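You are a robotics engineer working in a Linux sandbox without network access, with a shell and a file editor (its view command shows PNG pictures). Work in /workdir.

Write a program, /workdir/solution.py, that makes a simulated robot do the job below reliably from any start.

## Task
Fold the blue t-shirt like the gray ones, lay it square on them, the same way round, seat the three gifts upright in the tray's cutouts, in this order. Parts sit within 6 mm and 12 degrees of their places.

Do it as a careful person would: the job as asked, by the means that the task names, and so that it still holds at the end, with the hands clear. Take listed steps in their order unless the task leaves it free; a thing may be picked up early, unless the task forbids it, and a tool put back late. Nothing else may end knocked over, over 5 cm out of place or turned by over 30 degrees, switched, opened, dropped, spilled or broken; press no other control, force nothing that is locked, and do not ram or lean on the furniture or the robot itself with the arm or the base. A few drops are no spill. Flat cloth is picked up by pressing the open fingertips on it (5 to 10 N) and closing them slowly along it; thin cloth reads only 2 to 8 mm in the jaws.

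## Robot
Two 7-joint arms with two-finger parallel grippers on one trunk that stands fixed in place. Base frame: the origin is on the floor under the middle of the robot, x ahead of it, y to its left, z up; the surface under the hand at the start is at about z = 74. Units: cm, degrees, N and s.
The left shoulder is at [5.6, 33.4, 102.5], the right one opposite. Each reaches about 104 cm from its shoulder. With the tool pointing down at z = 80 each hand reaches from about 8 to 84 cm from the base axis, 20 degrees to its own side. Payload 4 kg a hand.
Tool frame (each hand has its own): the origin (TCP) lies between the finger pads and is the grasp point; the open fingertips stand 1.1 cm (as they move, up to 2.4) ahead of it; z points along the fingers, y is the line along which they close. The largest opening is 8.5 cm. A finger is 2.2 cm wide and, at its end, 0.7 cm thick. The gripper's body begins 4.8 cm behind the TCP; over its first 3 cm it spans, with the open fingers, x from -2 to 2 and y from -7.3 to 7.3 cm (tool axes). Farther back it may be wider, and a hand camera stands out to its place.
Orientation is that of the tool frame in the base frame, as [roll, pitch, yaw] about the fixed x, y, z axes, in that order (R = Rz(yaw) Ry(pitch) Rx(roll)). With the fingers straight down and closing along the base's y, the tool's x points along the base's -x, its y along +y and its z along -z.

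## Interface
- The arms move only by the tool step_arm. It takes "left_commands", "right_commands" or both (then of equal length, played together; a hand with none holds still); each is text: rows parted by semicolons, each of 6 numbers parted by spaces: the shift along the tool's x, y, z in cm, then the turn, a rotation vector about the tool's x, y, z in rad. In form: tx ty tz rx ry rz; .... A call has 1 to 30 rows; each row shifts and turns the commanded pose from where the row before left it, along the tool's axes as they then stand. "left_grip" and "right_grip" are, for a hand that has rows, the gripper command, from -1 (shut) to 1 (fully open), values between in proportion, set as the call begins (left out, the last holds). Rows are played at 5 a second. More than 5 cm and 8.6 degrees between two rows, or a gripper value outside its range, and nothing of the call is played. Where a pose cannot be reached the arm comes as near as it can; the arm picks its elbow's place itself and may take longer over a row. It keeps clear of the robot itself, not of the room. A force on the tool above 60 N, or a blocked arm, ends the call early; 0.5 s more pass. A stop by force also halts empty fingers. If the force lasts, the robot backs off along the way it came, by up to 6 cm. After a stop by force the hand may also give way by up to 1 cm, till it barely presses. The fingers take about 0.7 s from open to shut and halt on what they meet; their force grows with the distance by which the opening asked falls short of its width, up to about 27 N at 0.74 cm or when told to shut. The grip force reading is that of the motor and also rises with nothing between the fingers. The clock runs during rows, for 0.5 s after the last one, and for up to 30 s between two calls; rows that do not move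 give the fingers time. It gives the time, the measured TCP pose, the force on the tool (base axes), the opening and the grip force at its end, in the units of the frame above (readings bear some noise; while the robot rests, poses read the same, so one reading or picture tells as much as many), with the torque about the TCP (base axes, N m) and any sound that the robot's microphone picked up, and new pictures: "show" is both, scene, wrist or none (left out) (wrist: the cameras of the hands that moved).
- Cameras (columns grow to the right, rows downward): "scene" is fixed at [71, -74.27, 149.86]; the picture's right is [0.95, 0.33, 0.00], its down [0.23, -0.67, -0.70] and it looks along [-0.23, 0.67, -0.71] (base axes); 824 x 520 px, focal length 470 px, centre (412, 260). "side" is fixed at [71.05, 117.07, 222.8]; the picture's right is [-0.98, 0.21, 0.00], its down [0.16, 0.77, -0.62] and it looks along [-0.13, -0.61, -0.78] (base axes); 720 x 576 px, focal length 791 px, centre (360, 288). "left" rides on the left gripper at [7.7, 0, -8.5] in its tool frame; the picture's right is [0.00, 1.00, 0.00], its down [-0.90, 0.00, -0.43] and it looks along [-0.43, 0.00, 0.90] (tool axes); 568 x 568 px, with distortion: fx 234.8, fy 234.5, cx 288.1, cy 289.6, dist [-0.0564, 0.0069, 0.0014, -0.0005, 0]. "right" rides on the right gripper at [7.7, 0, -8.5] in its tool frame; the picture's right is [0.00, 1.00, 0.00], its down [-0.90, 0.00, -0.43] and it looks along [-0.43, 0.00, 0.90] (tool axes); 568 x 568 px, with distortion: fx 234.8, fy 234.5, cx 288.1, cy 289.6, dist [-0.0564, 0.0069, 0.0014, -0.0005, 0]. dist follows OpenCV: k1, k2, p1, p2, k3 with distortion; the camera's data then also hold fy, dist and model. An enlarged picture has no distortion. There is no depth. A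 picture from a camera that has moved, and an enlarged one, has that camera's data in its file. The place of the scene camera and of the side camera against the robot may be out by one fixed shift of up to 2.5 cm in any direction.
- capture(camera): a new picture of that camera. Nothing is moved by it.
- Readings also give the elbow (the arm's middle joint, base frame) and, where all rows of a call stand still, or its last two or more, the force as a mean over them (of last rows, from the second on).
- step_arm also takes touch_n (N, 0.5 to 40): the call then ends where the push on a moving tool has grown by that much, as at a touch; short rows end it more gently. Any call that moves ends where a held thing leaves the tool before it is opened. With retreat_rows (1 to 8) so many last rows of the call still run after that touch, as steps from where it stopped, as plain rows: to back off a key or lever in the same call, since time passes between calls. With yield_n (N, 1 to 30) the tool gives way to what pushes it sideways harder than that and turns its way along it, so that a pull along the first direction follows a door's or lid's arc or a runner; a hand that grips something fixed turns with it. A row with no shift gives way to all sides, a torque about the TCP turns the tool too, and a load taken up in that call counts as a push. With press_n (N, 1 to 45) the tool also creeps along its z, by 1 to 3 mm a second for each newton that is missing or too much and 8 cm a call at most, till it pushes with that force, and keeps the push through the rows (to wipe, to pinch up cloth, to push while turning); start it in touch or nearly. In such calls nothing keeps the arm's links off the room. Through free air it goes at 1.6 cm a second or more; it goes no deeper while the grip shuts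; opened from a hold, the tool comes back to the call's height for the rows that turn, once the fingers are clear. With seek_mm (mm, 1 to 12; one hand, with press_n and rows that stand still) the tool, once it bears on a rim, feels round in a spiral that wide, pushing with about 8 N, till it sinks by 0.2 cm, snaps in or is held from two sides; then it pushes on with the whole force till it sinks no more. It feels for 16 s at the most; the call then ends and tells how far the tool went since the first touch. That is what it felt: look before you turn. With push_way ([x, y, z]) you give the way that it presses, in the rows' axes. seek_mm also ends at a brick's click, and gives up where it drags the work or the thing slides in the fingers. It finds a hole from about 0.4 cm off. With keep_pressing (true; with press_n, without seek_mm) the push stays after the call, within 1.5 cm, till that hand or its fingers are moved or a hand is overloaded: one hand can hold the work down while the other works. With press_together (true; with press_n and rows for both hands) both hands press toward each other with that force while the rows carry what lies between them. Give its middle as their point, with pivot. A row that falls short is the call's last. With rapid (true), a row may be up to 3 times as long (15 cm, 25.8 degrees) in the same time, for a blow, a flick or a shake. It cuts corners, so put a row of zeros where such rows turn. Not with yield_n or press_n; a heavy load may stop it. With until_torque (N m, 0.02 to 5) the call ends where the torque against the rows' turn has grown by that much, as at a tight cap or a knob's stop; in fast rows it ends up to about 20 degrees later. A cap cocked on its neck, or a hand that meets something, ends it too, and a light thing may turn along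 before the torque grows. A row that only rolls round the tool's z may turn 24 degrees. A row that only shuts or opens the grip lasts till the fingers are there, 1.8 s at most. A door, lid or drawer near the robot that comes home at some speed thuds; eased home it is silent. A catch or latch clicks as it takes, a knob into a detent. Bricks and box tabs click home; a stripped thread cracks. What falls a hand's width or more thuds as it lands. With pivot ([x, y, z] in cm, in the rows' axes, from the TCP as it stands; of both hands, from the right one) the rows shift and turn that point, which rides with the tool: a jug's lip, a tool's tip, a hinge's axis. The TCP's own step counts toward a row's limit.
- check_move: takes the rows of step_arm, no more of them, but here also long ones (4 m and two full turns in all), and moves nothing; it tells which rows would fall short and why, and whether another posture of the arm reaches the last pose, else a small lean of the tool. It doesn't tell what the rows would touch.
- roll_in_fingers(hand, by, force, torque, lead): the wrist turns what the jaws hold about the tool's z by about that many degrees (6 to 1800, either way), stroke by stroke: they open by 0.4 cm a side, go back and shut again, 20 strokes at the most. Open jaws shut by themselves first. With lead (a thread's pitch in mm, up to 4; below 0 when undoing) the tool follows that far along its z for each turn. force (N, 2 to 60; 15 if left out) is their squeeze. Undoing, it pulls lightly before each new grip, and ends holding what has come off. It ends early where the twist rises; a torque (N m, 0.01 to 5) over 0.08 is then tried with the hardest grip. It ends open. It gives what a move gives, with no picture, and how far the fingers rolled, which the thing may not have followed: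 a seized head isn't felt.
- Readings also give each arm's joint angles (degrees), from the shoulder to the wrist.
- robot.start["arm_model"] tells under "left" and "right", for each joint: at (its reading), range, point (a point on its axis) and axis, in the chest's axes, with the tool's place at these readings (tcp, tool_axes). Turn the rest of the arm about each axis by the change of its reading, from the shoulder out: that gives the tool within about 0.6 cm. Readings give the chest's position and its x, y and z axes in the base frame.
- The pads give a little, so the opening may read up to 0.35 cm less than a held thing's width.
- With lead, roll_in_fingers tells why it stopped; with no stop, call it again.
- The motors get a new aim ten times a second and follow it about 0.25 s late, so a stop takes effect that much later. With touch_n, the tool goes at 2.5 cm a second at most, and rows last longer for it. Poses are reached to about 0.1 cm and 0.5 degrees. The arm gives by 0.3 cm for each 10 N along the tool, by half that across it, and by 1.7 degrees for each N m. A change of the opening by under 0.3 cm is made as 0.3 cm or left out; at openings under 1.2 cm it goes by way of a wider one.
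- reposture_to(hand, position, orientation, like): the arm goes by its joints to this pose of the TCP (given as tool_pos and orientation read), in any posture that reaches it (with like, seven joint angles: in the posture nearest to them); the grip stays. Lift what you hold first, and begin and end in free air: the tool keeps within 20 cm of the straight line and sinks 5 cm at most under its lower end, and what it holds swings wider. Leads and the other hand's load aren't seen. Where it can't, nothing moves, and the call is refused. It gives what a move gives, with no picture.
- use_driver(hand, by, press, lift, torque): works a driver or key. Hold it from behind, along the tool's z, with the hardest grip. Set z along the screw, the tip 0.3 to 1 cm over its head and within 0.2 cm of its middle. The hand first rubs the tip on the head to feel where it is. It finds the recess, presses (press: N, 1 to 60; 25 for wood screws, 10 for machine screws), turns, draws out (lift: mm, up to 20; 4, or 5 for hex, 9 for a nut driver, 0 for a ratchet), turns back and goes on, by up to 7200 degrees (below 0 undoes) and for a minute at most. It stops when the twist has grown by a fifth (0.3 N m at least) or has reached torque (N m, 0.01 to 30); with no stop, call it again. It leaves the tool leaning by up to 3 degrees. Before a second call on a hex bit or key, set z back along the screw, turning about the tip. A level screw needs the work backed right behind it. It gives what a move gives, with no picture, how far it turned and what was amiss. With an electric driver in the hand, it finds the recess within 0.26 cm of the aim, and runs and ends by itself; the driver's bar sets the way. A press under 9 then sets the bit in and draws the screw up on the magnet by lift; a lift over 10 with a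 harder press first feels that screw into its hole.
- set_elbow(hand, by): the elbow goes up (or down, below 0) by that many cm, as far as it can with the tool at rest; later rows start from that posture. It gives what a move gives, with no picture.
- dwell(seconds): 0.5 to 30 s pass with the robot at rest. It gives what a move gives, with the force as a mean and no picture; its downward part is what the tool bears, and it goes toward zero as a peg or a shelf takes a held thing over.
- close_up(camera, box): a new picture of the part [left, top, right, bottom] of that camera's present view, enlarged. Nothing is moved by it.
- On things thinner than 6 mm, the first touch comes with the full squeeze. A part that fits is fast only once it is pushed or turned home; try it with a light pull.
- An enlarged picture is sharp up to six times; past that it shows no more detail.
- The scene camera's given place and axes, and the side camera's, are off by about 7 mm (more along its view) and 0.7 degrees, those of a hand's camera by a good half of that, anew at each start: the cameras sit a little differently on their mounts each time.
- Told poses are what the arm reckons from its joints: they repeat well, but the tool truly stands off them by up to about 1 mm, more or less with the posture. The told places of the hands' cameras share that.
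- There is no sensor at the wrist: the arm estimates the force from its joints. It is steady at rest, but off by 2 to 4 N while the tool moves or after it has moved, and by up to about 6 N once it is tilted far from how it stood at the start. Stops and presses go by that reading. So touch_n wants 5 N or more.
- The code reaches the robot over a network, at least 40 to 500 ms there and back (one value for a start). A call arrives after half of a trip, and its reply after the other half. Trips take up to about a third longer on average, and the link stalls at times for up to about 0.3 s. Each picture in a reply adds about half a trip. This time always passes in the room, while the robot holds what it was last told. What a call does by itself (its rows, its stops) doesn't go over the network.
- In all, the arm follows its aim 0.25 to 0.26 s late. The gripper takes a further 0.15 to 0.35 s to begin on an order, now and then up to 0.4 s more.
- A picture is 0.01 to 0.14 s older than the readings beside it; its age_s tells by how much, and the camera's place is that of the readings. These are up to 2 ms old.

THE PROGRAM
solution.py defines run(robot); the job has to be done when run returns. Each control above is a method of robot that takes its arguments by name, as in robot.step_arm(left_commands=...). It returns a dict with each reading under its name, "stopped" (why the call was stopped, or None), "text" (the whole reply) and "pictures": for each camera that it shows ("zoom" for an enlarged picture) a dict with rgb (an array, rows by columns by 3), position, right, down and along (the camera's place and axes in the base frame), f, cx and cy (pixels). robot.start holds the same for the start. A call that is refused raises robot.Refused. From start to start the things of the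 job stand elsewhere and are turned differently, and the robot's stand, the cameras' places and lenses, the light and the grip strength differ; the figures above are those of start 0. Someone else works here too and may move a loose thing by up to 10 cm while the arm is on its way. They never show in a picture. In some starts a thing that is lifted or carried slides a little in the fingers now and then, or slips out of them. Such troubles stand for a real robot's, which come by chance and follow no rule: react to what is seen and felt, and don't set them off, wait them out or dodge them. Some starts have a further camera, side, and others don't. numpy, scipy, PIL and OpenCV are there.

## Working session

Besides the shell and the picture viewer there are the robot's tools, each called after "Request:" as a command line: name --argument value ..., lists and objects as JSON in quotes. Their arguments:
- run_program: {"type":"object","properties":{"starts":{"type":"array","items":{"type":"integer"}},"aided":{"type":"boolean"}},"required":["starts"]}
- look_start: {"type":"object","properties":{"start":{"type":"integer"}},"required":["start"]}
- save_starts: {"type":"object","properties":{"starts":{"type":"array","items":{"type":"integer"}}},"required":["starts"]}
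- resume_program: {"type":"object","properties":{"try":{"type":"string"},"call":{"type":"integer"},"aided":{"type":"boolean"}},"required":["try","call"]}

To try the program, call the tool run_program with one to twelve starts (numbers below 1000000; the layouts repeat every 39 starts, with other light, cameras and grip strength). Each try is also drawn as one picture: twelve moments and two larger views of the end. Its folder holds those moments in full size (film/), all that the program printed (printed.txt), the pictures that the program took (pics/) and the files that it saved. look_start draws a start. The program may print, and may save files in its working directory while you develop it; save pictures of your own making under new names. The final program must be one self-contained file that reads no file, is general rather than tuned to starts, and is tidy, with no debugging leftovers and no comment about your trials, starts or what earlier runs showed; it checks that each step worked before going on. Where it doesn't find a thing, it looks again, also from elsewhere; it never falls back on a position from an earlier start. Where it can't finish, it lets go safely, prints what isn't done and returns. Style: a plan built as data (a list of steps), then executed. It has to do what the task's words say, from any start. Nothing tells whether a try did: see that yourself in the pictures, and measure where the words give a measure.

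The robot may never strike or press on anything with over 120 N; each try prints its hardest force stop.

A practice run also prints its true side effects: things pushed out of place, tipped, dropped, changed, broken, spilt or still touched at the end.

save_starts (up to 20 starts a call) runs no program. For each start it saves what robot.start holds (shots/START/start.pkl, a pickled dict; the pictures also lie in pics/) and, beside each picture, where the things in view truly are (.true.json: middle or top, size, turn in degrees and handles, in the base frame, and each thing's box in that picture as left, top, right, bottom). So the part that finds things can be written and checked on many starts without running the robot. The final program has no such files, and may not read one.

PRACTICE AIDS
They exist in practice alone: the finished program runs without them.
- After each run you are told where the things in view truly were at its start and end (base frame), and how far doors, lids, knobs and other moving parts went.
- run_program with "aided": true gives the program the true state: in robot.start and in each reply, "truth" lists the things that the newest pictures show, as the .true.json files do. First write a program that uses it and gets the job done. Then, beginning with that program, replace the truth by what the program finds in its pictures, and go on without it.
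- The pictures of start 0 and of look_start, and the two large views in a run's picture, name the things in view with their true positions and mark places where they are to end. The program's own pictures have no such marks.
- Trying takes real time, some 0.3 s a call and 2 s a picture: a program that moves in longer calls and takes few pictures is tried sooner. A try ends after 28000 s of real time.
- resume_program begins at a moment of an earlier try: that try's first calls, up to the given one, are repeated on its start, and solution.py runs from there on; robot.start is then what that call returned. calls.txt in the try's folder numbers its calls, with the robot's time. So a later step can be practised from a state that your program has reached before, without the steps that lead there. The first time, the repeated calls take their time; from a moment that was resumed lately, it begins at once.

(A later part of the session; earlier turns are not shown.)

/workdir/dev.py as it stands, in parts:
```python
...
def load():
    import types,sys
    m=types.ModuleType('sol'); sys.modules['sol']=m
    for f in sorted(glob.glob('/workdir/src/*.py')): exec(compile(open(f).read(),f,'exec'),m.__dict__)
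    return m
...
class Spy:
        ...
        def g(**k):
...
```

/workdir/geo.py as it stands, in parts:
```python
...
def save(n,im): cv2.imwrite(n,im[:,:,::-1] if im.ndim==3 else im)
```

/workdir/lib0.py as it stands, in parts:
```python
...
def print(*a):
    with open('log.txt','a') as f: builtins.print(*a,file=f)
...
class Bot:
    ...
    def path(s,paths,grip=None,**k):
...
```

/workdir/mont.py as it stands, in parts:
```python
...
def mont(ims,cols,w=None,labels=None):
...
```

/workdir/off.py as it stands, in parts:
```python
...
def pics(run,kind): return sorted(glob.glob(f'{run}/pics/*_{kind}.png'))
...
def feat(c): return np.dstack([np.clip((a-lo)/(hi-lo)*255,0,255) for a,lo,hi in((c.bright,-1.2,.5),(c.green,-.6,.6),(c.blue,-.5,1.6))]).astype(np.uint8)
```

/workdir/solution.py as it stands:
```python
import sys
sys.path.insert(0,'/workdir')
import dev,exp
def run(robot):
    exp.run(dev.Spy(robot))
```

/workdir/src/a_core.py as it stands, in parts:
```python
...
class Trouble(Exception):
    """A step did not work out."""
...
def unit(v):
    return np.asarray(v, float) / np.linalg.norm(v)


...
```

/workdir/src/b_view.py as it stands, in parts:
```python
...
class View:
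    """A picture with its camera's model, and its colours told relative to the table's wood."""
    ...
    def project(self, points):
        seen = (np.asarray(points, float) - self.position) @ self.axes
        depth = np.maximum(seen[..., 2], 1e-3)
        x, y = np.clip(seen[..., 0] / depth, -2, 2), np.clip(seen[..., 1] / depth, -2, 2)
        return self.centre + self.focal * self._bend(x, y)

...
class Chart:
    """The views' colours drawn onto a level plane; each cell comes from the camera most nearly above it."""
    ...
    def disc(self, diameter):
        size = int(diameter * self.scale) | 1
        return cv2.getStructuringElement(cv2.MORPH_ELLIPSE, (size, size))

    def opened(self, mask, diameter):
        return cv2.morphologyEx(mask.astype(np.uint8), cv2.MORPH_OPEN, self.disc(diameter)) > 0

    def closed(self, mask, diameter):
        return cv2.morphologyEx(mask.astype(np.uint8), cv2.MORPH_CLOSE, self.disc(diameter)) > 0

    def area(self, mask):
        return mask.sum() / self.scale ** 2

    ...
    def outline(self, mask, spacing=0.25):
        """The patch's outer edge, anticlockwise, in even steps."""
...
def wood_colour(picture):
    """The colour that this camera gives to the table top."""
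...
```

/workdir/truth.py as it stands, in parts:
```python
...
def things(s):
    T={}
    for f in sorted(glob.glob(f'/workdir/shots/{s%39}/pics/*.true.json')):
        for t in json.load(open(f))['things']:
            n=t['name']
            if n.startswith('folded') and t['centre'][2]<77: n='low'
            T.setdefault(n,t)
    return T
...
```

```bash
cd /workdir && cat src/b_view.py && cat dev.py && cat exp.py && cat off.py && cat truth.py && cat geo.py && cat mont.py
```

```text
# ---------------------------------------------------------------- pictures

class View:
    """A picture with its camera's model, and its colours told relative to the table's wood."""

    def __init__(self, picture, wood, mount=np.zeros(6)):
        self.rgb = picture["rgb"]
        self.focal = np.array([picture["f"], picture.get("fy", picture["f"])])
        self.centre = np.array([picture["cx"], picture["cy"]])
        self.lens = np.zeros(5) if picture.get("dist") is None else np.asarray(picture["dist"], float)
        self.told = (np.asarray(picture["position"], float),
                     np.array([picture["right"], picture["down"], picture["along"]], float).T)
        self.remount(mount)
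        light = cv2.GaussianBlur(self.rgb.astype(np.float32), (0, 0), 0.8) + 1
        red, green, blue = np.moveaxis(np.log(light / np.float32(wood)), -1, 0)
        self.blue, self.green, self.bright = blue - red, green - (red + blue) / 2, green

    def remount(self, mount):
        """Applies the camera's error on its mount: a shift (cm) and a turn (degrees) in its own axes."""
        position, axes = self.told
        self.position = position + axes @ mount[:3]
        self.axes = axes @ Rotation.from_rotvec(np.radians(mount[3:])).as_matrix()

    def _bend(self, x, y):
        k1, k2, p1, p2, k3 = self.lens
        r2 = x * x + y * y
        gain = 1 + r2 * (k1 + r2 * (k2 + r2 * k3))
        return np.stack([x * gain + 2 * p1 * x * y + p2 * (r2 + 2 * x * x),
                         y * gain + 2 * p2 * x * y + p1 * (r2 + 2 * y * y)], -1)

    def project(self, points):
        seen = (np.asarray(points, float) - self.position) @ self.axes
        depth = np.maximum(seen[..., 2], 1e-3)
        x, y = np.clip(seen[..., 0] / depth, -2, 2), np.clip(seen[..., 1] / depth, -2, 2)
        return self.centre + self.focal * self._bend(x, y)

    def rays(self, pixels):
        bent = (np.asarray(pixels, float) - self.centre) / self.focal
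        straight = bent.copy()
        for _ in range(10):
            straight += bent - self._bend(straight[..., 0], straight[..., 1])
        return np.concatenate([straight, np.ones_like(straight[..., :1])], -1) @ self.axes.T

    def on_plane(self, pixels, z):
        rays = self.rays(pixels)
        return self.position[:2] + rays[..., :2] * ((z - self.position[2]) / rays[..., 2:])

    def clear(self, pixels):
        """Which pixels lie in the picture and above the fingers."""
        inside = (pixels >= 0).all(-1) & (pixels <= np.array(self.rgb.shape[1::-1]) - 1).all(-1)
        return inside & ((pixels[..., 1] - self.centre[1]) / self.focal[1] < FINGER_SLOPE)

    def sample(self, layer, points):
        pixels = self.project(points)
        return ndimage.map_coordinates(layer, [pixels[..., 1], pixels[..., 0]], order=1, mode="nearest")


class Chart:
    """The views' colours drawn onto a level plane; each cell comes from the camera most nearly above it."""

    def __init__(self, views, z, low, high, cells_per_cm):
        self.low, self.scale = np.asarray(low, float), cells_per_cm
        shape = np.round((np.asarray(high) - self.low) * cells_per_cm).astype(int)
        self.xy = self.low + np.stack(np.indices(shape), -1) / cells_per_cm
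        points = np.concatenate([self.xy, np.full((*shape, 1), z)], -1)
        layers, nearest = np.zeros((3, *shape), np.float32), np.full(shape, np.inf)
        for view in views:
            pixels = view.project(points)
            off = np.linalg.norm(self.xy - view.position[:2], axis=-1)
            better = view.clear(pixels) & (off < nearest)
            nearest[better] = off[better]
            for layer, source in zip(layers, (view.blue, view.green, view.bright)):
                layer[better] = cv2.remap(source, pixels.astype(np.float32), None, cv2.INTER_LINEAR)[better]
        self.blue, self.green, self.bright = layers
        self.seen = np.isfinite(nearest)

    def disc(self, diameter):
        size = int(diameter * self.scale) | 1
        return cv2.getStructuringElement(cv2.MORPH_ELLIPSE, (size, size))

    def opened(self, mask, diameter):
        return cv2.morphologyEx(mask.astype(np.uint8), cv2.MORPH_OPEN, self.disc(diameter)) > 0

    def closed(self, mask, diameter):
        return cv2.morphologyEx(mask.astype(np.uint8), cv2.MORPH_CLOSE, self.disc(diameter)) > 0

    def area(self, mask):
        return mask.sum() / self.scale ** 2

    def patches(self, mask, least):
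        """The mask's connected patches of at least that area, largest first."""
        count, labels, stats, _ = cv2.connectedComponentsWithStats((mask & self.seen).astype(np.uint8), connectivity=4)
        order = sorted(range(1, count), key=lambda k: -stats[k, cv2.CC_STAT_AREA])
        return [labels == k for k in order if stats[k, cv2.CC_STAT_AREA] >= least * self.scale ** 2]

    def sample(self, layer, xy):
        cells = (np.asarray(xy, float) - self.low) * self.scale
        return ndimage.map_coordinates(layer.astype(np.float32), np.moveaxis(cells, -1, 0), order=1, mode="nearest")

    def filled(self, polygon):
        mask = np.zeros(self.seen.shape, np.uint8)
        cv2.fillPoly(mask, [np.round((polygon - self.low) * self.scale)[:, ::-1].astype(np.int32)], 1)
        return mask > 0

    def outline(self, mask, spacing=0.25):
        """The patch's outer edge, anticlockwise, in even steps."""
        contours, _ = cv2.findContours(mask.astype(np.uint8), cv2.RETR_EXTERNAL, cv2.CHAIN_APPROX_NONE)
        ring = self.low + max(contours, key=len)[:, 0, ::-1] / self.scale
        ring = ndimage.gaussian_filter1d(ring, 1.2, axis=0, mode="wrap")
        if cv2.contourArea(ring.astype(np.float32), oriented=True) < 0:
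            ring = ring[::-1]
        return along_ring(ring, spacing)


def along_ring(ring, spacing):
    ring = np.vstack([ring, ring[:1]])
    run = np.concatenate([[0], np.cumsum(np.linalg.norm(np.diff(ring, axis=0), axis=1))])
    marks = np.arange(0, run[-1], spacing)
    return np.stack([np.interp(marks, run, ring[:, k]) for k in range(ring.shape[1])], -1)


def rectangle(length, width):
    return np.array([[1, 1], [-1, 1], [-1, -1], [1, -1]]) * np.array([length, width]) / 2


def tight_box(points):
    """The smallest rectangle round the points: its frame (heading along the longer side), length and width."""
    middle, (a, b), angle = cv2.minAreaRect(np.asarray(points, np.float32))
    return Frame(np.array(middle), angle if a >= b else angle + 90), max(a, b), min(a, b)


def wood_colour(picture):
    """The colour that this camera gives to the table top."""
    view = View(picture, np.ones(3))
    x, y = np.meshgrid(np.arange(34.0, 70.0), np.arange(-25.0, 25.0) + view.position[1])
    points = np.stack([x, y, np.full(x.shape, TABLE)], -1).reshape(-1, 3)
    pixels = view.project(points)
    pixels = np.round(pixels[view.clear(pixels)]).astype(int)
    colours = view.rgb[pixels[:, 1], pixels[:, 0]] + 1.0
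    warmth = colours[:, 0] - colours[:, 2]
    return np.median(colours[warmth > np.percentile(warmth, 50)], axis=0)


class Eyes:
    """Takes pictures with the hand cameras."""

    def __init__(self, arms):
        self.arms = arms
        self.wood = {}
        self.mount = {hand: np.zeros(6) for hand in HANDS}

    def view(self, hand, picture=None):
        picture = picture or self.arms.picture(hand)
        if hand not in self.wood:
            self.wood[hand] = wood_colour(picture)
        return View(picture, self.wood[hand], self.mount[hand])

    def zoom(self, hand, points):
        """An enlarged picture of the part of the hand's view that holds these points."""
        told, tool = self.arms.robot.start["pictures"][hand], self.arms.pose(hand)
        seen = ((np.asarray(points, float) - tool.p) @ tool.R - CAMERA_PLACE) @ CAMERA_AXES
        pixels = np.array([told["cx"], told["cy"]]) + told["f"] * seen[:, :2] / np.maximum(seen[:, 2:], 1.0)
        size = np.array(told["rgb"].shape[1::-1])
        low, high = np.clip(pixels.min(0), 0, size - 100), np.clip(pixels.max(0), 100, size)
        return self.view(hand, self.arms.close_up(hand, [*low, *np.maximum(high, low + 60)]))

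    def zoom_on(self, hand, xy, radius):
        return self.zoom(hand, [at(np.add(xy, corner), TABLE + 1) for corner in rectangle(2 * radius, 2 * radius)])
"""dev harness: wraps the robot to log calls; loads src/*.py into one namespace"""
import glob,time,os,json,pickle,traceback
import numpy as np
def source(): return '\n\n'.join(open(f).read() for f in sorted(glob.glob('/workdir/src/*.py')))
def load():
    import types,sys
    m=types.ModuleType('sol'); sys.modules['sol']=m
    for f in sorted(glob.glob('/workdir/src/*.py')): exec(compile(open(f).read(),f,'exec'),m.__dict__)
    return m
def log(*a):
    with open('log.txt','a') as f: print(*a,file=f)
class Spy:
    def __init__(s,r):
        s._r=r; s.start=r.start; s.Refused=r.Refused; s.n=0; s.t=r.start.get('time_s',0); s.truth={}; s.w0=time.time()
        s._truth(r.start)
    def _truth(s,r):
        for t in r.get('truth',[]) or []: s.truth[t['name'] if not(t['name'].startswith('folded') and t['centre'][2]<77) else 'low']=t
    def __getattr__(s,name):
        f=getattr(s._r,name)
        def g(**k):
            t=time.time(); s.n+=1
            try: r=f(**k)
            except Exception as e:
                log(f'#{s.n} {name} REFUSED {e}'); raise
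            s._truth(r)
            o=f'#{s.n} {name} {time.time()-t:.0f}s'
            if 'time_s' in r:
                o+=f" sim {r['time_s']-s.t:.1f} T={r['time_s']}"; s.t=r['time_s']
                for h in('left','right'):
                    if h+'_commands' in k or k.get('hand')==h:
                        o+=f"\n    {h[0]} {r[h+'_tool_pos']} {r[h+'_orientation']} F{r[h+'_force']} w{r[h+'_gripper_width']}/{r[h+'_gripper_force']} J{[round(x) for x in r[h+'_joint angles']]}"
                extra=[l for l in r['text'].split('\n') if not l.startswith(('left_','right_','time_s','chest','left joints allow','right joints allow'))]
                if extra: o+='\n    ! '+' | '.join(extra)[:400]
            else: o+=' '+str(k)[:80]
            if r.get('pictures'): o+=' pic '+sorted(glob.glob('pics/*.png'))[-1][5:]
            log(o); return r
        return g
import dev,time,numpy as np,geo
from dev import log
S=dev.load(); globals().update({k:v for k,v in S.__dict__.items() if not k.startswith('__')})
def zoom_on(arms,hand,pic,c,half):
    P=np.array([[c[0]+a*half,c[1]+b*half,75] for a in(-1,1) for b in(-1,1)])
    uv=geo.project(pic,P); lo=np.clip(uv.min(0),0,568); hi=np.clip(uv.max(0),0,568)
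    return arms.close_up(hand,[*lo,*hi])
def run(robot):
    log('wall',time.time()%10000)
    arms=Arms(robot); T=robot.truth
    order=sorted(HANDS,key=lambda h:-abs(arms.pose(h).p[1]))
    for h in order: arms.reposture(h,reaching(h,[48,30*SIDE[h],117]))
    pics={h:arms.picture(h) for h in HANDS}
    c=T['blue t-shirt']['centre']; h='left' if c[1]>0 else 'right'
    arms.move({h:reaching(h,[c[0]-6,c[1],110])},show='wrist')
    zoom_on(arms,h,arms.reading['pictures'][h],c,16)
    t=T['gift tray']; a=t['yaw']; tc=np.array(t['centre'][:2]); ins=tc+12.5*way(a+90)
    b=T.get('gift board',T['coin purse'])['centre']
    arms.move({'right':reaching('right',[tc[0]-6,tc[1],108]),'left':reaching('left',[b[0]-6,b[1],104])},show='wrist')
    P=arms.reading['pictures']
    zoom_on(arms,'right',P['right'],tc,20); zoom_on(arms,'left',P['left'],b,17)
    for name,cc in(('soap tin',0),('coin purse',1),('suede brush',2)):
        g=T[name]['centre']
        r={'left':reaching('left',[g[0]-(4,-3,0)[cc],g[1],90])}
        if cc<2: r['right']=reaching('right',at(ins-(3,6)[cc]*way(wrap(a+90,180)+(0,-60)[cc]),92),wrap(a+90,180)+(0,-60)[cc])
        arms.move(r,show='wrist')
    log('wall',time.time()%10000)
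import dev,geo,glob,numpy as np,cv2
from truth import things,local,rect
from mont import mont
S=dev.load(); globals().update({k:v for k,v in S.__dict__.items() if not k.startswith('__')})
np.set_printoptions(precision=2,suppress=True,linewidth=200)
def pics(run,kind): return sorted(glob.glob(f'{run}/pics/*_{kind}.png'))
def gray(a,lo,hi): return cv2.cvtColor(np.clip((a-lo)/(hi-lo)*255,0,255).astype(np.uint8),cv2.COLOR_GRAY2RGB)
def feat(c): return np.dstack([np.clip((a-lo)/(hi-lo)*255,0,255) for a,lo,hi in((c.bright,-1.2,.5),(c.green,-.6,.6),(c.blue,-.5,1.6))]).astype(np.uint8)
import json,glob,numpy as np
def things(s):
    T={}
    for f in sorted(glob.glob(f'/workdir/shots/{s%39}/pics/*.true.json')):
        for t in json.load(open(f))['things']:
            n=t['name']
            if n.startswith('folded') and t['centre'][2]<77: n='low'
            T.setdefault(n,t)
    return T
def rect(t):
    a=np.radians(t['yaw']); R=np.array([[np.cos(a),-np.sin(a)],[np.sin(a),np.cos(a)]])
    return np.array(t['centre'][:2])+(np.array([[1,1],[1,-1],[-1,-1],[-1,1]])*np.array(t['size'][:2])/2)@R.T
def local(t,u,v,z):
    a=np.radians(t['yaw']); return np.array([t['centre'][0]+u*np.cos(a)-v*np.sin(a),t['centre'][1]+u*np.sin(a)+v*np.cos(a),z])
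import numpy as np, cv2, json
def load(path):
    p=json.load(open(path.replace('.png','.json')))
    p={k:(np.array(v,float) if isinstance(v,list) else v) for k,v in p.items()}
    p['rgb']=cv2.imread(path)[:,:,::-1].copy()
    return p
def project(p,X):
    d=np.asarray(X,float)-p['position']
    z=d@p['along']; zz=np.where(z>1e-3,z,np.nan)
    x=d@p['right']/zz; y=d@p['down']/zz
    if p.get('dist') is not None:
        k1,k2,p1,p2,k3=p['dist']; r2=x*x+y*y
        k=1+r2*(k1+r2*(k2+r2*k3))
        x,y=x*k+2*p1*x*y+p2*(r2+2*x*x), y*k+p1*(r2+2*y*y)+2*p2*x*y
    return np.stack([p['cx']+p['f']*x,p['cy']+p.get('fy',p['f'])*y],-1)
def rays(p,uv):
    uv=np.asarray(uv,float)
    x0=(uv[...,0]-p['cx'])/p['f']; y0=(uv[...,1]-p['cy'])/p.get('fy',p['f'])
    x,y=x0,y0
    if p.get('dist') is not None:
        k1,k2,p1,p2,k3=p['dist']
        for _ in range(12):
            r2=x*x+y*y; k=1+r2*(k1+r2*(k2+r2*k3))
            x,y=(x0-2*p1*x*y-p2*(r2+2*x*x))/k,(y0-p1*(r2+2*y*y)-2*p2*x*y)/k
    return x[...,None]*p['right']+y[...,None]*p['down']+p['along']
def onplane(p,uv,z):
    r=rays(p,uv); t=(z-p['position'][2])/r[...,2]
    return p['position']+r*t[...,None]
def ortho(p,z,x0,x1,y0,y1,ppc):
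    """rows = x, cols = y (as the hand camera sees it)"""
    xs=x0+(np.arange(int((x1-x0)*ppc))+.5)/ppc; ys=y0+(np.arange(int((y1-y0)*ppc))+.5)/ppc
    X=np.stack(np.broadcast_arrays(xs[:,None],ys[None,:],np.float64(z)),-1)
    uv=np.nan_to_num(project(p,X),nan=-1e4).astype(np.float32)
    return cv2.remap(p['rgb'],uv[...,0],uv[...,1],cv2.INTER_LINEAR)
def grid(im,x0,y0,ppc,step=10):
    im=im.copy()
    for x in range(int(np.ceil(x0/step))*step,int(x0+im.shape[0]/ppc)+1,step):
        r=int((x-x0)*ppc); im[r:r+1,::3]=0; cv2.putText(im,str(x),(0,r),0,0.4,(255,0,0),1)
    for y in range(int(np.ceil(y0/step))*step,int(y0+im.shape[1]/ppc)+1,step):
        c=int((y-y0)*ppc); im[::3,c:c+1]=0; cv2.putText(im,str(y),(c,10),0,0.4,(255,0,0),1)
    return im
def save(n,im): cv2.imwrite(n,im[:,:,::-1] if im.ndim==3 else im)
import sys,cv2,numpy as np
def mont(ims,cols,w=None,labels=None):
    if w: ims=[cv2.resize(i,(w,int(i.shape[0]*w/i.shape[1])),interpolation=cv2.INTER_AREA) for i in ims]
    H=max(i.shape[0] for i in ims);W=max(i.shape[1] for i in ims)
    rows=(len(ims)+cols-1)//cols
    o=np.zeros((rows*H,cols*W,3),np.uint8)
    for k,i in enumerate(ims):
        if i.ndim==2: i=cv2.cvtColor(i,cv2.COLOR_GRAY2BGR)
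        r,c=divmod(k,cols); o[r*H:r*H+i.shape[0],c*W:c*W+i.shape[1]]=i
        if labels is not None:
            cv2.putText(o,str(labels[k]),(c*W+4,r*H+16),0,0.5,(0,0,0),3);cv2.putText(o,str(labels[k]),(c*W+4,r*H+16),0,0.5,(0,255,255),1)
    return o
if __name__=='__main__':
    out,cols,w=sys.argv[1],int(sys.argv[2]),int(sys.argv[3])
    fs=sys.argv[4:]
    cv2.imwrite(out,mont([cv2.imread(f) for f in fs],cols,w,[f.replace('/pics','').replace('.png','')[-22:] for f in fs]))
```

View /workdir/start0/pics/000_scene.png

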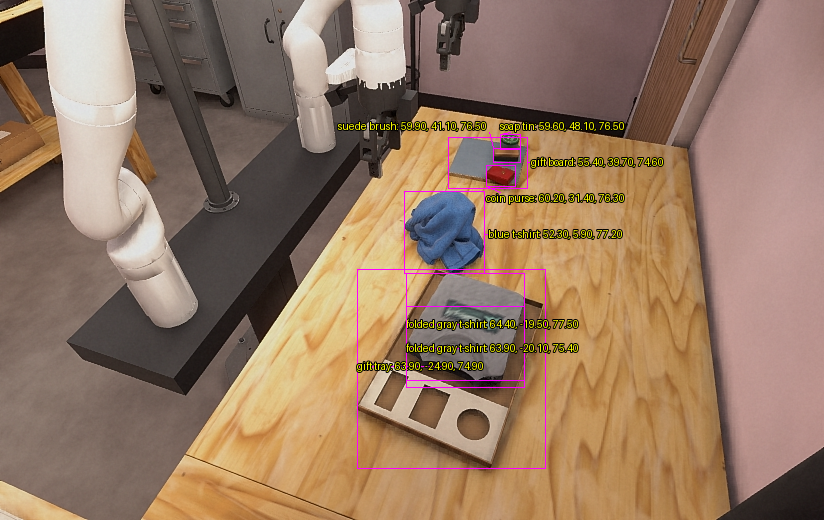

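```bash
cd /workdir && ls runs && ls runs/006* runs/007* runs/006*/pics runs/007*/pics && cat runs/007*/calls.txt | cut -c1-200 && cat runs/007*/log.txt | cut -c1-220 | tail -50; cat lib0.py
```

```text
003_start1
004_start0
005_start24
006_start13
006_start24
007_start24
008_start0
008_start1
008_start10
008_start11
008_start15
008_start22
008_start23
008_start27
008_start3
008_start5
008_start7
008_start8
runs/006_start13:
calls.txt
film
film.png
pics
printed.txt
solution.py

runs/006_start13/pics:
000_left.json
000_left.png
000_right.json
000_right.png
000_scene.json
000_scene.png
000_side.json
000_side.png
006_left.json
006_left.png
006_right.json
006_right.png
006_scene.json
006_scene.png
007_side.json
007_side.png
008_scene.json
008_scene.png
010_left.json
010_left.png
010_right.json
010_right.png
010_scene.json
010_scene.png
013_zoom.json
013_zoom.png

runs/006_start24:
calls.txt
film
film.png
pics
printed.txt
solution.py

runs/006_start24/pics:
000_left.json
000_left.png
000_right.json
000_right.png
000_scene.json
000_scene.png
000_side.json
000_side.png
006_left.json
006_left.png
006_right.json
006_right.png
006_scene.json
006_scene.png
007_side.json
007_side.png
008_scene.json
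008_scene.png
010_left.json
010_left.png
010_right.json
010_right.png
010_scene.json
010_scene.png
013_zoom.json
013_zoom.png

runs/007_start24:
calls.txt
film
film.png
log.txt
pics
printed.txt
solution.py

runs/007_start24/pics:
012_left.json
012_left.png
012_right.json
012_right.png
012_scene.json
012_scene.png
017_left.json
017_left.png
017_right.json
017_right.png
017_scene.json
017_scene.png
018_side.json
018_side.png
022_left.json
022_left.png
022_right.json
022_right.png
022_scene.json
022_scene.png
023_zoom.json
023_zoom.png
1 2.6 s step_arm
2 4.0 s step_arm
3 9.7 s step_arm
4 12.0 s step_arm
5 14.0 s step_arm
6 14.4 s capture
7 18.5 s step_arm
8 20.0 s step_arm
9 22.9 s step_arm
10 25.6 s step_arm
11 26.6 s step_arm
12 29.4 s step_arm
13 32.4 s step_arm
14 32.7 s capture
15 36.7 s step_arm
16 39.0 s step_arm
17 42.6 s step_arm
18 43.0 s close_up
[step_arm real 2.3 sim 2.7 T=25.6] 
[step_arm real 2.8 sim 1.0 T=26.6] 
   left [57.53, 18.83, 76.74] [-179.9, 0.2, 179.9] F [0.1, 1.0, 3.8] w 3.01 0.8 J [45.2, 60.0, 56.0, 89.0, -54.9, 61.5, -154.5]
   right [55.74, -11.01, 76.75] [179.8, 0.1, -179.9] F [-1.0, -0.6, 4.2] w 3.04 0.2 J [14.3, 51.0, -16.4, 84.9, 17.4, 46.4, 143.1]
[step_arm real 20.3 sim 2.8 T=29.4] 
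   left [57.49, 18.57, 76.77] [-179.9, 0.6, 179.6] F [0.5, -0.1, 6.0] w 0.49 33.6 J [45.6, 59.8, 56.0, 89.3, -55.0, 61.0, -154.4]
   right [55.67, -10.79, 76.81] [-179.9, 0.3, -179.8] F [-2.0, 0.6, 8.1] w 0.29 33.8 J [14.8, 50.9, -16.2, 84.9, 17.6, 46.5, 142.7]
2, 84.9, 17.6, 46.5, 142.7]
right_elbow: [37.61, -25.18, 129.09]
left joints allow a turn about the tool's z of: [360.0, -30.0]
right joints allow a turn about the tool's z of: [250.0, -60.0]
chest position: [-0.04, 0.01, 102.48]
chest axes: [[1.0, 0.0, 0.0003], [0.0, 1.0, 0.0], [-0.0003, 0.0, 1.0]]
[step_arm real 22.9 sim 3.0 T=32.4] 
   left [48.21, 19.17, 118.72] [-179.7, -0.3, 180.0] F [0.5, -3.8, -2.1] w 0.49 34.4 J [54.4, 28.6, 73.6, 58.4, -29.6, 110.4, -174.0]
   right [48.03, -11.05, 118.66] [179.9, -0.3, 179.8] F [-0.5, 2.6, 0.4] w 0.29 33.5 J [16.3, 26.0, -22.6, 48.7, 9.8, 107.0, 145.8]
   TRUTH {'top_z': 117.7, 'own_corners': [[48.0, 19.2, 116.2], [49.2, -11.7, 113.3], [46.2, -14.9, 90.3], [46.5, 25.0, 91.7]], 'lies_open': 0.24, 'neck': [43.8, 6.2, 84.4]}
[capture real 4.0 sim 0.0 T=None] 
[step_arm real 26.3 sim 4.3 T=36.7] 
   left [72.93, 19.56, 78.19] [179.6, 0.1, -180.0] F [-0.4, -2.1, 0.1] w 0.49 33.6 J [28.5, 74.3, 62.7, 44.2, -59.1, 83.3, -170.1]
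   right [72.97, -10.93, 78.02] [179.7, 0.0, 179.9] F [-1.8, 3.2, 0.2] w 0.29 33.8 J [14.1, 72.3, -17.1, 31.2, 16.4, 77.7, 156.9]
[step_arm real 12.1 sim 2.3 T=39.0] 
[step_arm real 9.1 sim 3.6 T=42.6] 
   TRUTH {'top_z': 77.6, 'own_corners': [[73.4, 19.9, 74.1], [73.4, -10.9, 74.2], [49.6, -16.2, 74.1], [51.0, 24.6, 74.1]], 'lies_open': 0.83, 'neck': [39.3, 5.1, 74.2]}
[close_up real 1.1 sim 0.0 T=None] 
import time, math, builtins
def print(*a):
    with open('log.txt','a') as f: builtins.print(*a,file=f)
import numpy as np, cv2
from scipy.spatial.transform import Rotation as Rot, Slerp

HANDS=('left','right')
def down(yaw=0.0, lean=0.0, lean_dir=0.0):
    """tool pointing down, turned by yaw about z; fingers lean by `lean` towards direction lean_dir"""
    R=Rot.from_euler('z',yaw,degrees=True).as_matrix()@np.diag([-1.,1,-1])
    if lean:
        a=math.radians(lean_dir)
        R=Rot.from_rotvec(np.array([math.sin(a),-math.cos(a),0])*math.radians(lean)).as_matrix()@R
    return R

class Bot:
    def __init__(s,robot):
        s.r=robot; s.last=robot.start; s.t0=time.time()
    def pos(s,h): return np.array(s.last[h+'_tool_pos'],float)
    def rot(s,h): return Rot.from_euler('xyz',s.last[h+'_orientation'],degrees=True).as_matrix()
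    def call(s,name,**k):
        t=time.time(); t0=s.last.get('time_s',0)
        r=getattr(s.r,name)(**k)
        if 'left_tool_pos' in r: s.last=r
        print(f"[{name} real {time.time()-t:.1f} sim {r.get('time_s',t0)-t0:.1f} T={r.get('time_s')}]", r.get('stopped') or '')
        return r
    def rep(s,*hs):
        for h in hs or HANDS:
            l=s.last
            print('  ',h,l[h+'_tool_pos'],l[h+'_orientation'],'F',l[h+'_force'],'w',l[h+'_gripper_width'],l[h+'_gripper_force'],'J',l[h+'_joint angles'])
    def rows(s,h,poses):
        p,R=s.pos(h),s.rot(h); out=[]
        for q,Q in poses:
            d=R.T@(np.asarray(q,float)-p); w=Rot.from_matrix(R.T@Q).as_rotvec()
            out.append(' '.join(f'{x:.4f}' for x in (*d,*w))); p,R=np.asarray(q,float),Q
        return '; '.join(out)
    def path(s,paths,grip=None,**k):
        n=max(len(v) for v in paths.values())
        for i in range(0,n,30):
            a={}
            for h,v in paths.items():
                v=v+[v[-1]]*(n-len(v))
                a[h+'_commands']=s.rows(h,v[i:i+30])
                if grip and h in grip: a[h+'_grip']=grip[h]
            r=s.call('step_arm',**a,**k)
            if r['stopped']: break
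        return r
    def move(s,step=4.0,turn=8.0,grip=None,n=None,hold=0,opts={},**goals):
        g={}
        for h,v in goals.items():
            if isinstance(v,tuple) and len(v)==2: g[h]=(np.array(v[0],float),v[1])
            else: g[h]=(np.array(v,float),s.rot(h))
        if n is None:
            n=1
            for h,(p,R) in g.items():
                n=max(n,math.ceil(np.linalg.norm(p-s.pos(h))/step),math.ceil(math.degrees(Rot.from_matrix(s.rot(h).T@R).magnitude())/turn))
        paths={}
        for h,(p,R) in g.items():
            p0,R0=s.pos(h),s.rot(h); w=Rot.from_matrix(R0.T@R).as_rotvec()
            paths[h]=[(p0+(p-p0)*i/n,R0@Rot.from_rotvec(w*i/n).as_matrix()) for i in range(1,n+1)]
            paths[h]+=[paths[h][-1]]*hold
        return s.path(paths,grip,**opts)
    def grip(s,n=1,opts={},**g):
        a={}
        for h,v in g.items():
            a[h+'_commands']='; '.join(['0 0 0 0 0 0']*n); a[h+'_grip']=v
        return s.call('step_arm',**a,**opts)
    def cap(s,c):
        return s.call('capture',camera=c)['pictures'][c]
```

```bash
cd /workdir && python3 mont.py v/a.png 3 520 runs/006_start24/pics/006_scene.png runs/006_start24/pics/007_side.png runs/006_start24/pics/013_zoom.png runs/007_start24/pics/017_scene.png runs/007_start24/pics/022_scene.png runs/007_start24/pics/023_zoom.png; cat runs/006_start24/solution.py; cat runs/007_start24/solution.py
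```

```text
import sys
sys.path.insert(0,'/workdir')
import exp
def run(robot):
    exp.run(robot)
import sys
sys.path.insert(0,'/workdir')
import exp
def run(robot):
    exp.run(robot)
```

View /workdir/v/a.png

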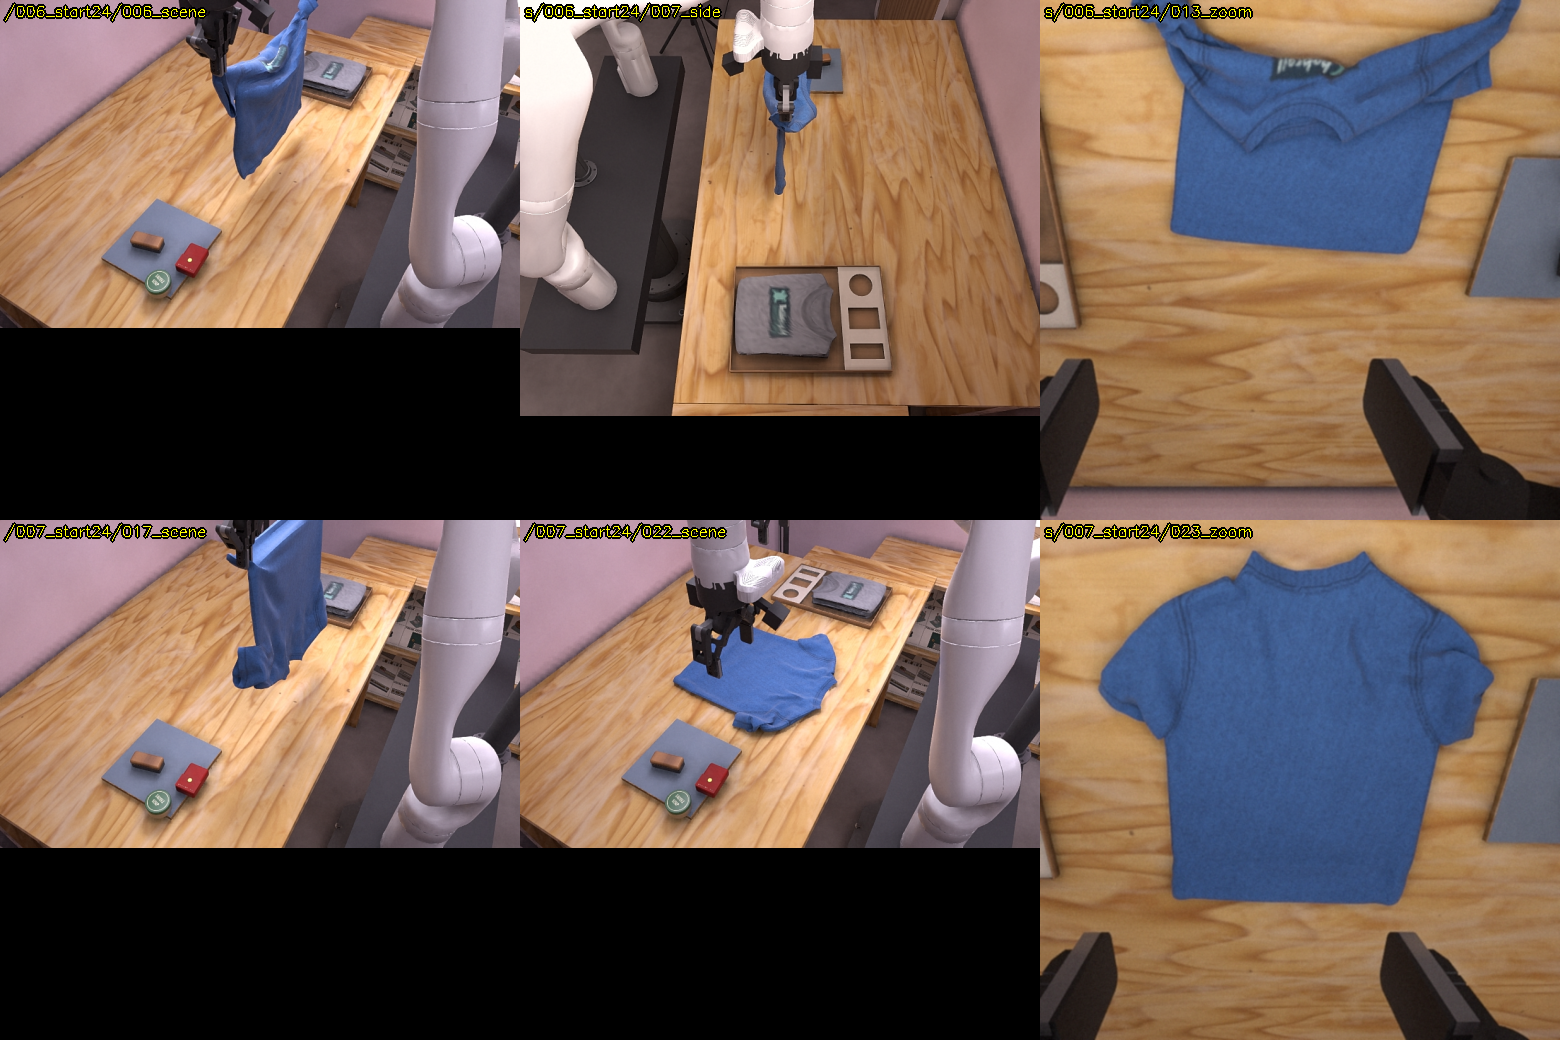

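```bash
cd /workdir && cat > src/d_shirt.py <<'EOF'
# ---------------------------------------------------------------- seeing the shirt

SHIRT_LENGTH, SHIRT_WIDTH, SHIRT_SPAN = 39.0, 32.0, 45.0
SHIRT_BLUE = 1.05           # only the shirt is bluer than this


@dataclass
class Corner:
    xy: np.ndarray
    inward: np.ndarray
    sharpness: float        # how far the outline turns here
    index: int

    def inside(self, depth):
        return self.xy + depth * self.inward


class Shirt:
    """The blue shirt as it lies, seen from above."""

    def __init__(self, views, z=TABLE + 0.4):
        self.chart = chart = Chart(views, z, (14, -90), (98, 80), 4)
        core = chart.opened(chart.blue > SHIRT_BLUE, 0.7)
        near = cv2.dilate(core.astype(np.uint8), chart.disc(1.2)) > 0
        patches = chart.patches(chart.closed(near & (chart.blue > 0.7), 0.7), 60)
        if not patches:
            raise Trouble("the blue shirt is not in view")
        self.mask = ndimage.binary_fill_holes(patches[0])
        self.area = chart.area(self.mask)
        self.middle = chart.xy[self.mask].mean(0)
        self.whole = not (ndimage.binary_dilation(self.mask, iterations=2) & ~chart.seen).any()
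        self.ring = chart.outline(self.mask)
        self.corners = self._corners()

    def _corners(self, reach=9):
        behind = self.ring - np.roll(self.ring, reach, axis=0)
        ahead = np.roll(self.ring, -reach, axis=0) - self.ring
        turning = np.degrees(np.arctan2(behind[:, 0] * ahead[:, 1] - behind[:, 1] * ahead[:, 0],
                                        (behind * ahead).sum(1)))
        turning = ndimage.gaussian_filter1d(turning, 1.0, mode="wrap")
        peaks = (turning == ndimage.maximum_filter1d(turning, 2 * reach + 1, mode="wrap")) & (turning > 35)
        return [Corner(self.ring[k], unit(unit(ahead[k]) - unit(behind[k])), turning[k], k)
                for k in np.flatnonzero(peaks)]

    def edge(self, start, end):
        """The outline from one corner on to another."""
        return np.roll(self.ring, -start.index, axis=0)[:(end.index - start.index) % len(self.ring) + 1]
EOF
cat > /tmp/t1.py <<'EOF'
import sys; sys.path.insert(0,'/workdir')
from off import *
def draw(sh,half=30):
    c=sh.chart; im=feat(c).copy()
    for p in sh.ring: im[tuple(np.round((p-c.low)*c.scale).astype(int))]=(255,255,255)
    for k in sh.corners:
        q=((k.xy-c.low)*c.scale).astype(int); cv2.circle(im,(q[1],q[0]),3,(255,0,0),1); cv2.putText(im,str(int(k.sharpness)),(q[1]+3,q[0]),0,.35,(0,0,0),1)
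    m=((sh.middle-c.low)*c.scale).astype(int); h=half*c.scale
    return cv2.getRectSubPix(im,(2*h,2*h),(float(m[1]),float(m[0])))
ims=[];lab=[]
for r in sorted(glob.glob('/workdir/runs/008_*')):
    L=geo.load(pics(r,'left')[1]); R=geo.load(pics(r,'right')[1])
    sh=Shirt([View(p,wood_colour(p)) for p in (L,R)])
    ims.append(draw(sh,22)); lab.append(r[-7:]+f' {sh.area:.0f} {sh.whole}')
    s=int(r.split('start')[1]); t=things(s)['blue t-shirt']; print(s,t['centre'],t.get('own_corners'))
geo.save('/workdir/v/a.png',mont(ims,4,352,lab))
EOF
python3 /tmp/t1.py
```

```text
0 [52.3, 5.9, 77.2] [[44.4, 5.5, 74.1], [51.6, 6.4, 74.1], [57.2, -3.9, 74.1], [46.8, 13.6, 74.1]]
1 [51.7, -0.9, 77.2] [[59.6, -0.4, 74.1], [52.4, -1.3, 74.1], [46.8, 8.9, 74.1], [57.2, -8.6, 74.1]]
10 [58.1, -53.6, 77.2] [[66.0, -53.0, 74.1], [58.8, -54.0, 74.1], [53.0, -43.9, 74.1], [63.8, -61.2, 74.1]]
11 [57.5, -63.2, 77.2] [[65.4, -62.7, 74.1], [58.2, -63.6, 74.1], [52.6, -53.4, 74.1], [63.0, -70.9, 74.1]]
15 [69.2, -43.5, 77.2] [[77.1, -43.0, 74.1], [69.9, -43.9, 74.1], [64.2, -33.7, 74.1], [74.8, -51.1, 74.1]]
22 [56.7, 9.1, 77.2] [[64.6, 9.6, 74.1], [57.4, 8.7, 74.1], [51.8, 18.9, 74.1], [62.2, 1.4, 74.1]]
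23 [57.3, 21.0, 77.2] [[49.4, 20.5, 74.1], [56.6, 21.4, 74.1], [62.2, 11.1, 74.1], [51.8, 28.6, 74.1]]
27 [57.4, -48.4, 77.2] [[65.3, -48.2, 74.1], [58.1, -48.8, 74.1], [52.7, -38.4, 74.1], [62.7, -56.2, 74.1]]
3 [47.3, 10.9, 77.2] [[39.4, 10.5, 74.1], [46.6, 11.4, 74.1], [52.2, 1.1, 74.1], [41.8, 18.6, 74.1]]
5 [47.3, 10.9, 77.2] [[39.4, 10.5, 74.1], [46.6, 11.4, 74.1], [52.2, 1.1, 74.1], [41.8, 18.6, 74.1]]
7 [63.1, -58.4, 77.2] [[71.0, -58.0, 74.1], [63.8, -58.8, 74.1], [58.2, -48.5, 74.1], [68.6, -66.1, 74.1]]
8 [47.3, 15.9, 77.2] [[39.4, 15.5, 74.1], [46.6, 16.4, 74.1], [52.2, 6.1, 74.1], [41.8, 23.6, 74.1]]
```

View /workdir/v/a.png

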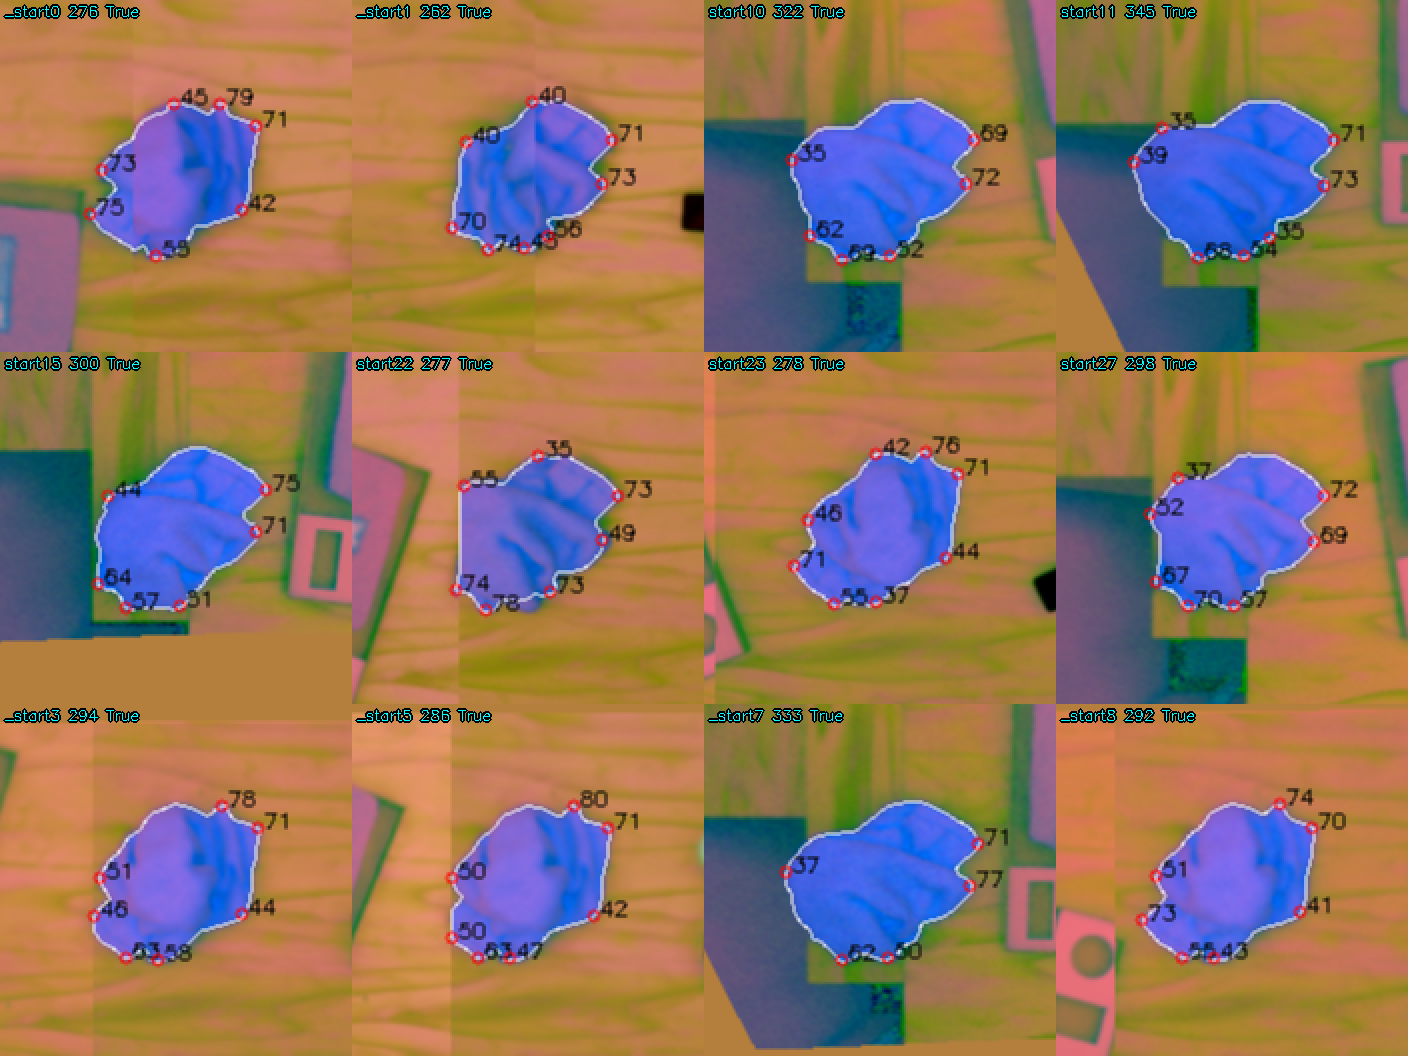

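```bash
cd /workdir && cat > /tmp/t1.py <<'EOF'
import sys; sys.path.insert(0,'/workdir')
from off import *
from drawing import *
ims=[];lab=[]
for r in sorted(glob.glob('/workdir/runs/008_*')):
    s=int(r.split('start')[1]); t=things(s)['blue t-shirt']
    h='left' if t['centre'][1]>0 else 'right'
    W=geo.load(pics(r,h)[1]); Z=geo.load(pics(r,'zoom')[0])
    v=View(Z,wood_colour(W)); sh=Shirt([v])
    ims.append(draw_shirt(sh,v,16,11)); lab.append(r[-7:]+f' {sh.area:.0f} {sh.whole}')
    print(s,t['centre'],[(k.xy.round(1).tolist(),int(k.sharpness)) for k in sh.corners if k.sharpness>60])
geo.save('/workdir/v/a.png',mont(ims[:8],4,352,lab))
EOF
cat > drawing.py <<'EOF'
import numpy as np,cv2
def ortho_view(v,mid,half,ppc,z=74.4):
    n=int(2*half*ppc); g=(np.arange(n)+.5)/ppc-half
    X=np.stack(np.broadcast_arrays(mid[0]+g[:,None],mid[1]+g[None,:],np.float64(z)),-1)
    return cv2.remap(v.rgb,v.project(X).astype(np.float32),None,cv2.INTER_LINEAR)
def px(p,mid,half,ppc): return (int((p[1]-mid[1]+half)*ppc),int((p[0]-mid[0]+half)*ppc))
def draw_shirt(sh,v,half=28,ppc=8,marks=(),z=74.4):
    im=ortho_view(v,sh.middle,half,ppc,z); P=lambda p:px(p,sh.middle,half,ppc)
    for p in sh.ring[::2]: cv2.circle(im,P(p),0,(255,255,255),1)
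    for k in sh.corners:
        cv2.circle(im,P(k.xy),3,(255,0,0),1); cv2.putText(im,str(int(k.sharpness)),P(k.xy-2*k.inward),0,.4,(0,0,0),1)
    for m in marks: cv2.drawMarker(im,P(m),(255,255,0),cv2.MARKER_CROSS,9,1)
    return im
EOF
python3 /tmp/t1.py
```

```text
0 [52.3, 5.9, 77.2] [([57.5, -5.8], 76), ([45.8, 15.4], 70), ([42.9, 11.2], 83)]
1 [51.7, -0.9, 77.2] [([58.3, -10.6], 74), ([61.2, -6.3], 81), ([46.1, 10.5], 74)]
10 [58.1, -53.6, 77.2] [([64.9, -62.9], 71), ([67.7, -58.5], 74), ([52.4, -41.6], 76)]
11 [57.5, -63.2, 77.2] [([64.2, -73.2], 71), ([67.2, -68.6], 77), ([58.3, -53.3], 60), ([52.2, -52.0], 71)]
15 [69.2, -43.5, 77.2] [([76.6, -53.4], 70), ([79.6, -48.8], 76), ([64.0, -31.7], 75)]
22 [56.7, 9.1, 77.2] [([63.4, -0.7], 71), ([66.2, 3.7], 82), ([51.4, 20.5], 73)]
23 [57.3, 21.0, 77.2] [([62.3, 9.6], 77), ([50.8, 30.4], 73), ([47.8, 26.1], 84)]
27 [57.4, -48.4, 77.2] [([63.8, -58.2], 73), ([66.9, -53.9], 75), ([52.7, -36.6], 72)]
3 [47.3, 10.9, 77.2] [([51.8, -0.5], 74), ([40.0, 20.8], 67), ([37.0, 16.5], 79)]
5 [47.3, 10.9, 77.2] [([52.6, -1.1], 75), ([40.9, 19.9], 69), ([37.9, 15.6], 80)]
7 [63.1, -58.4, 77.2] [([69.7, -68.3], 73), ([72.7, -63.7], 76), ([63.8, -48.3], 60), ([57.8, -46.8], 72)]
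8 [47.3, 15.9, 77.2] [([52.7, 3.7], 74), ([41.0, 25.2], 71), ([37.8, 20.8], 82)]
```

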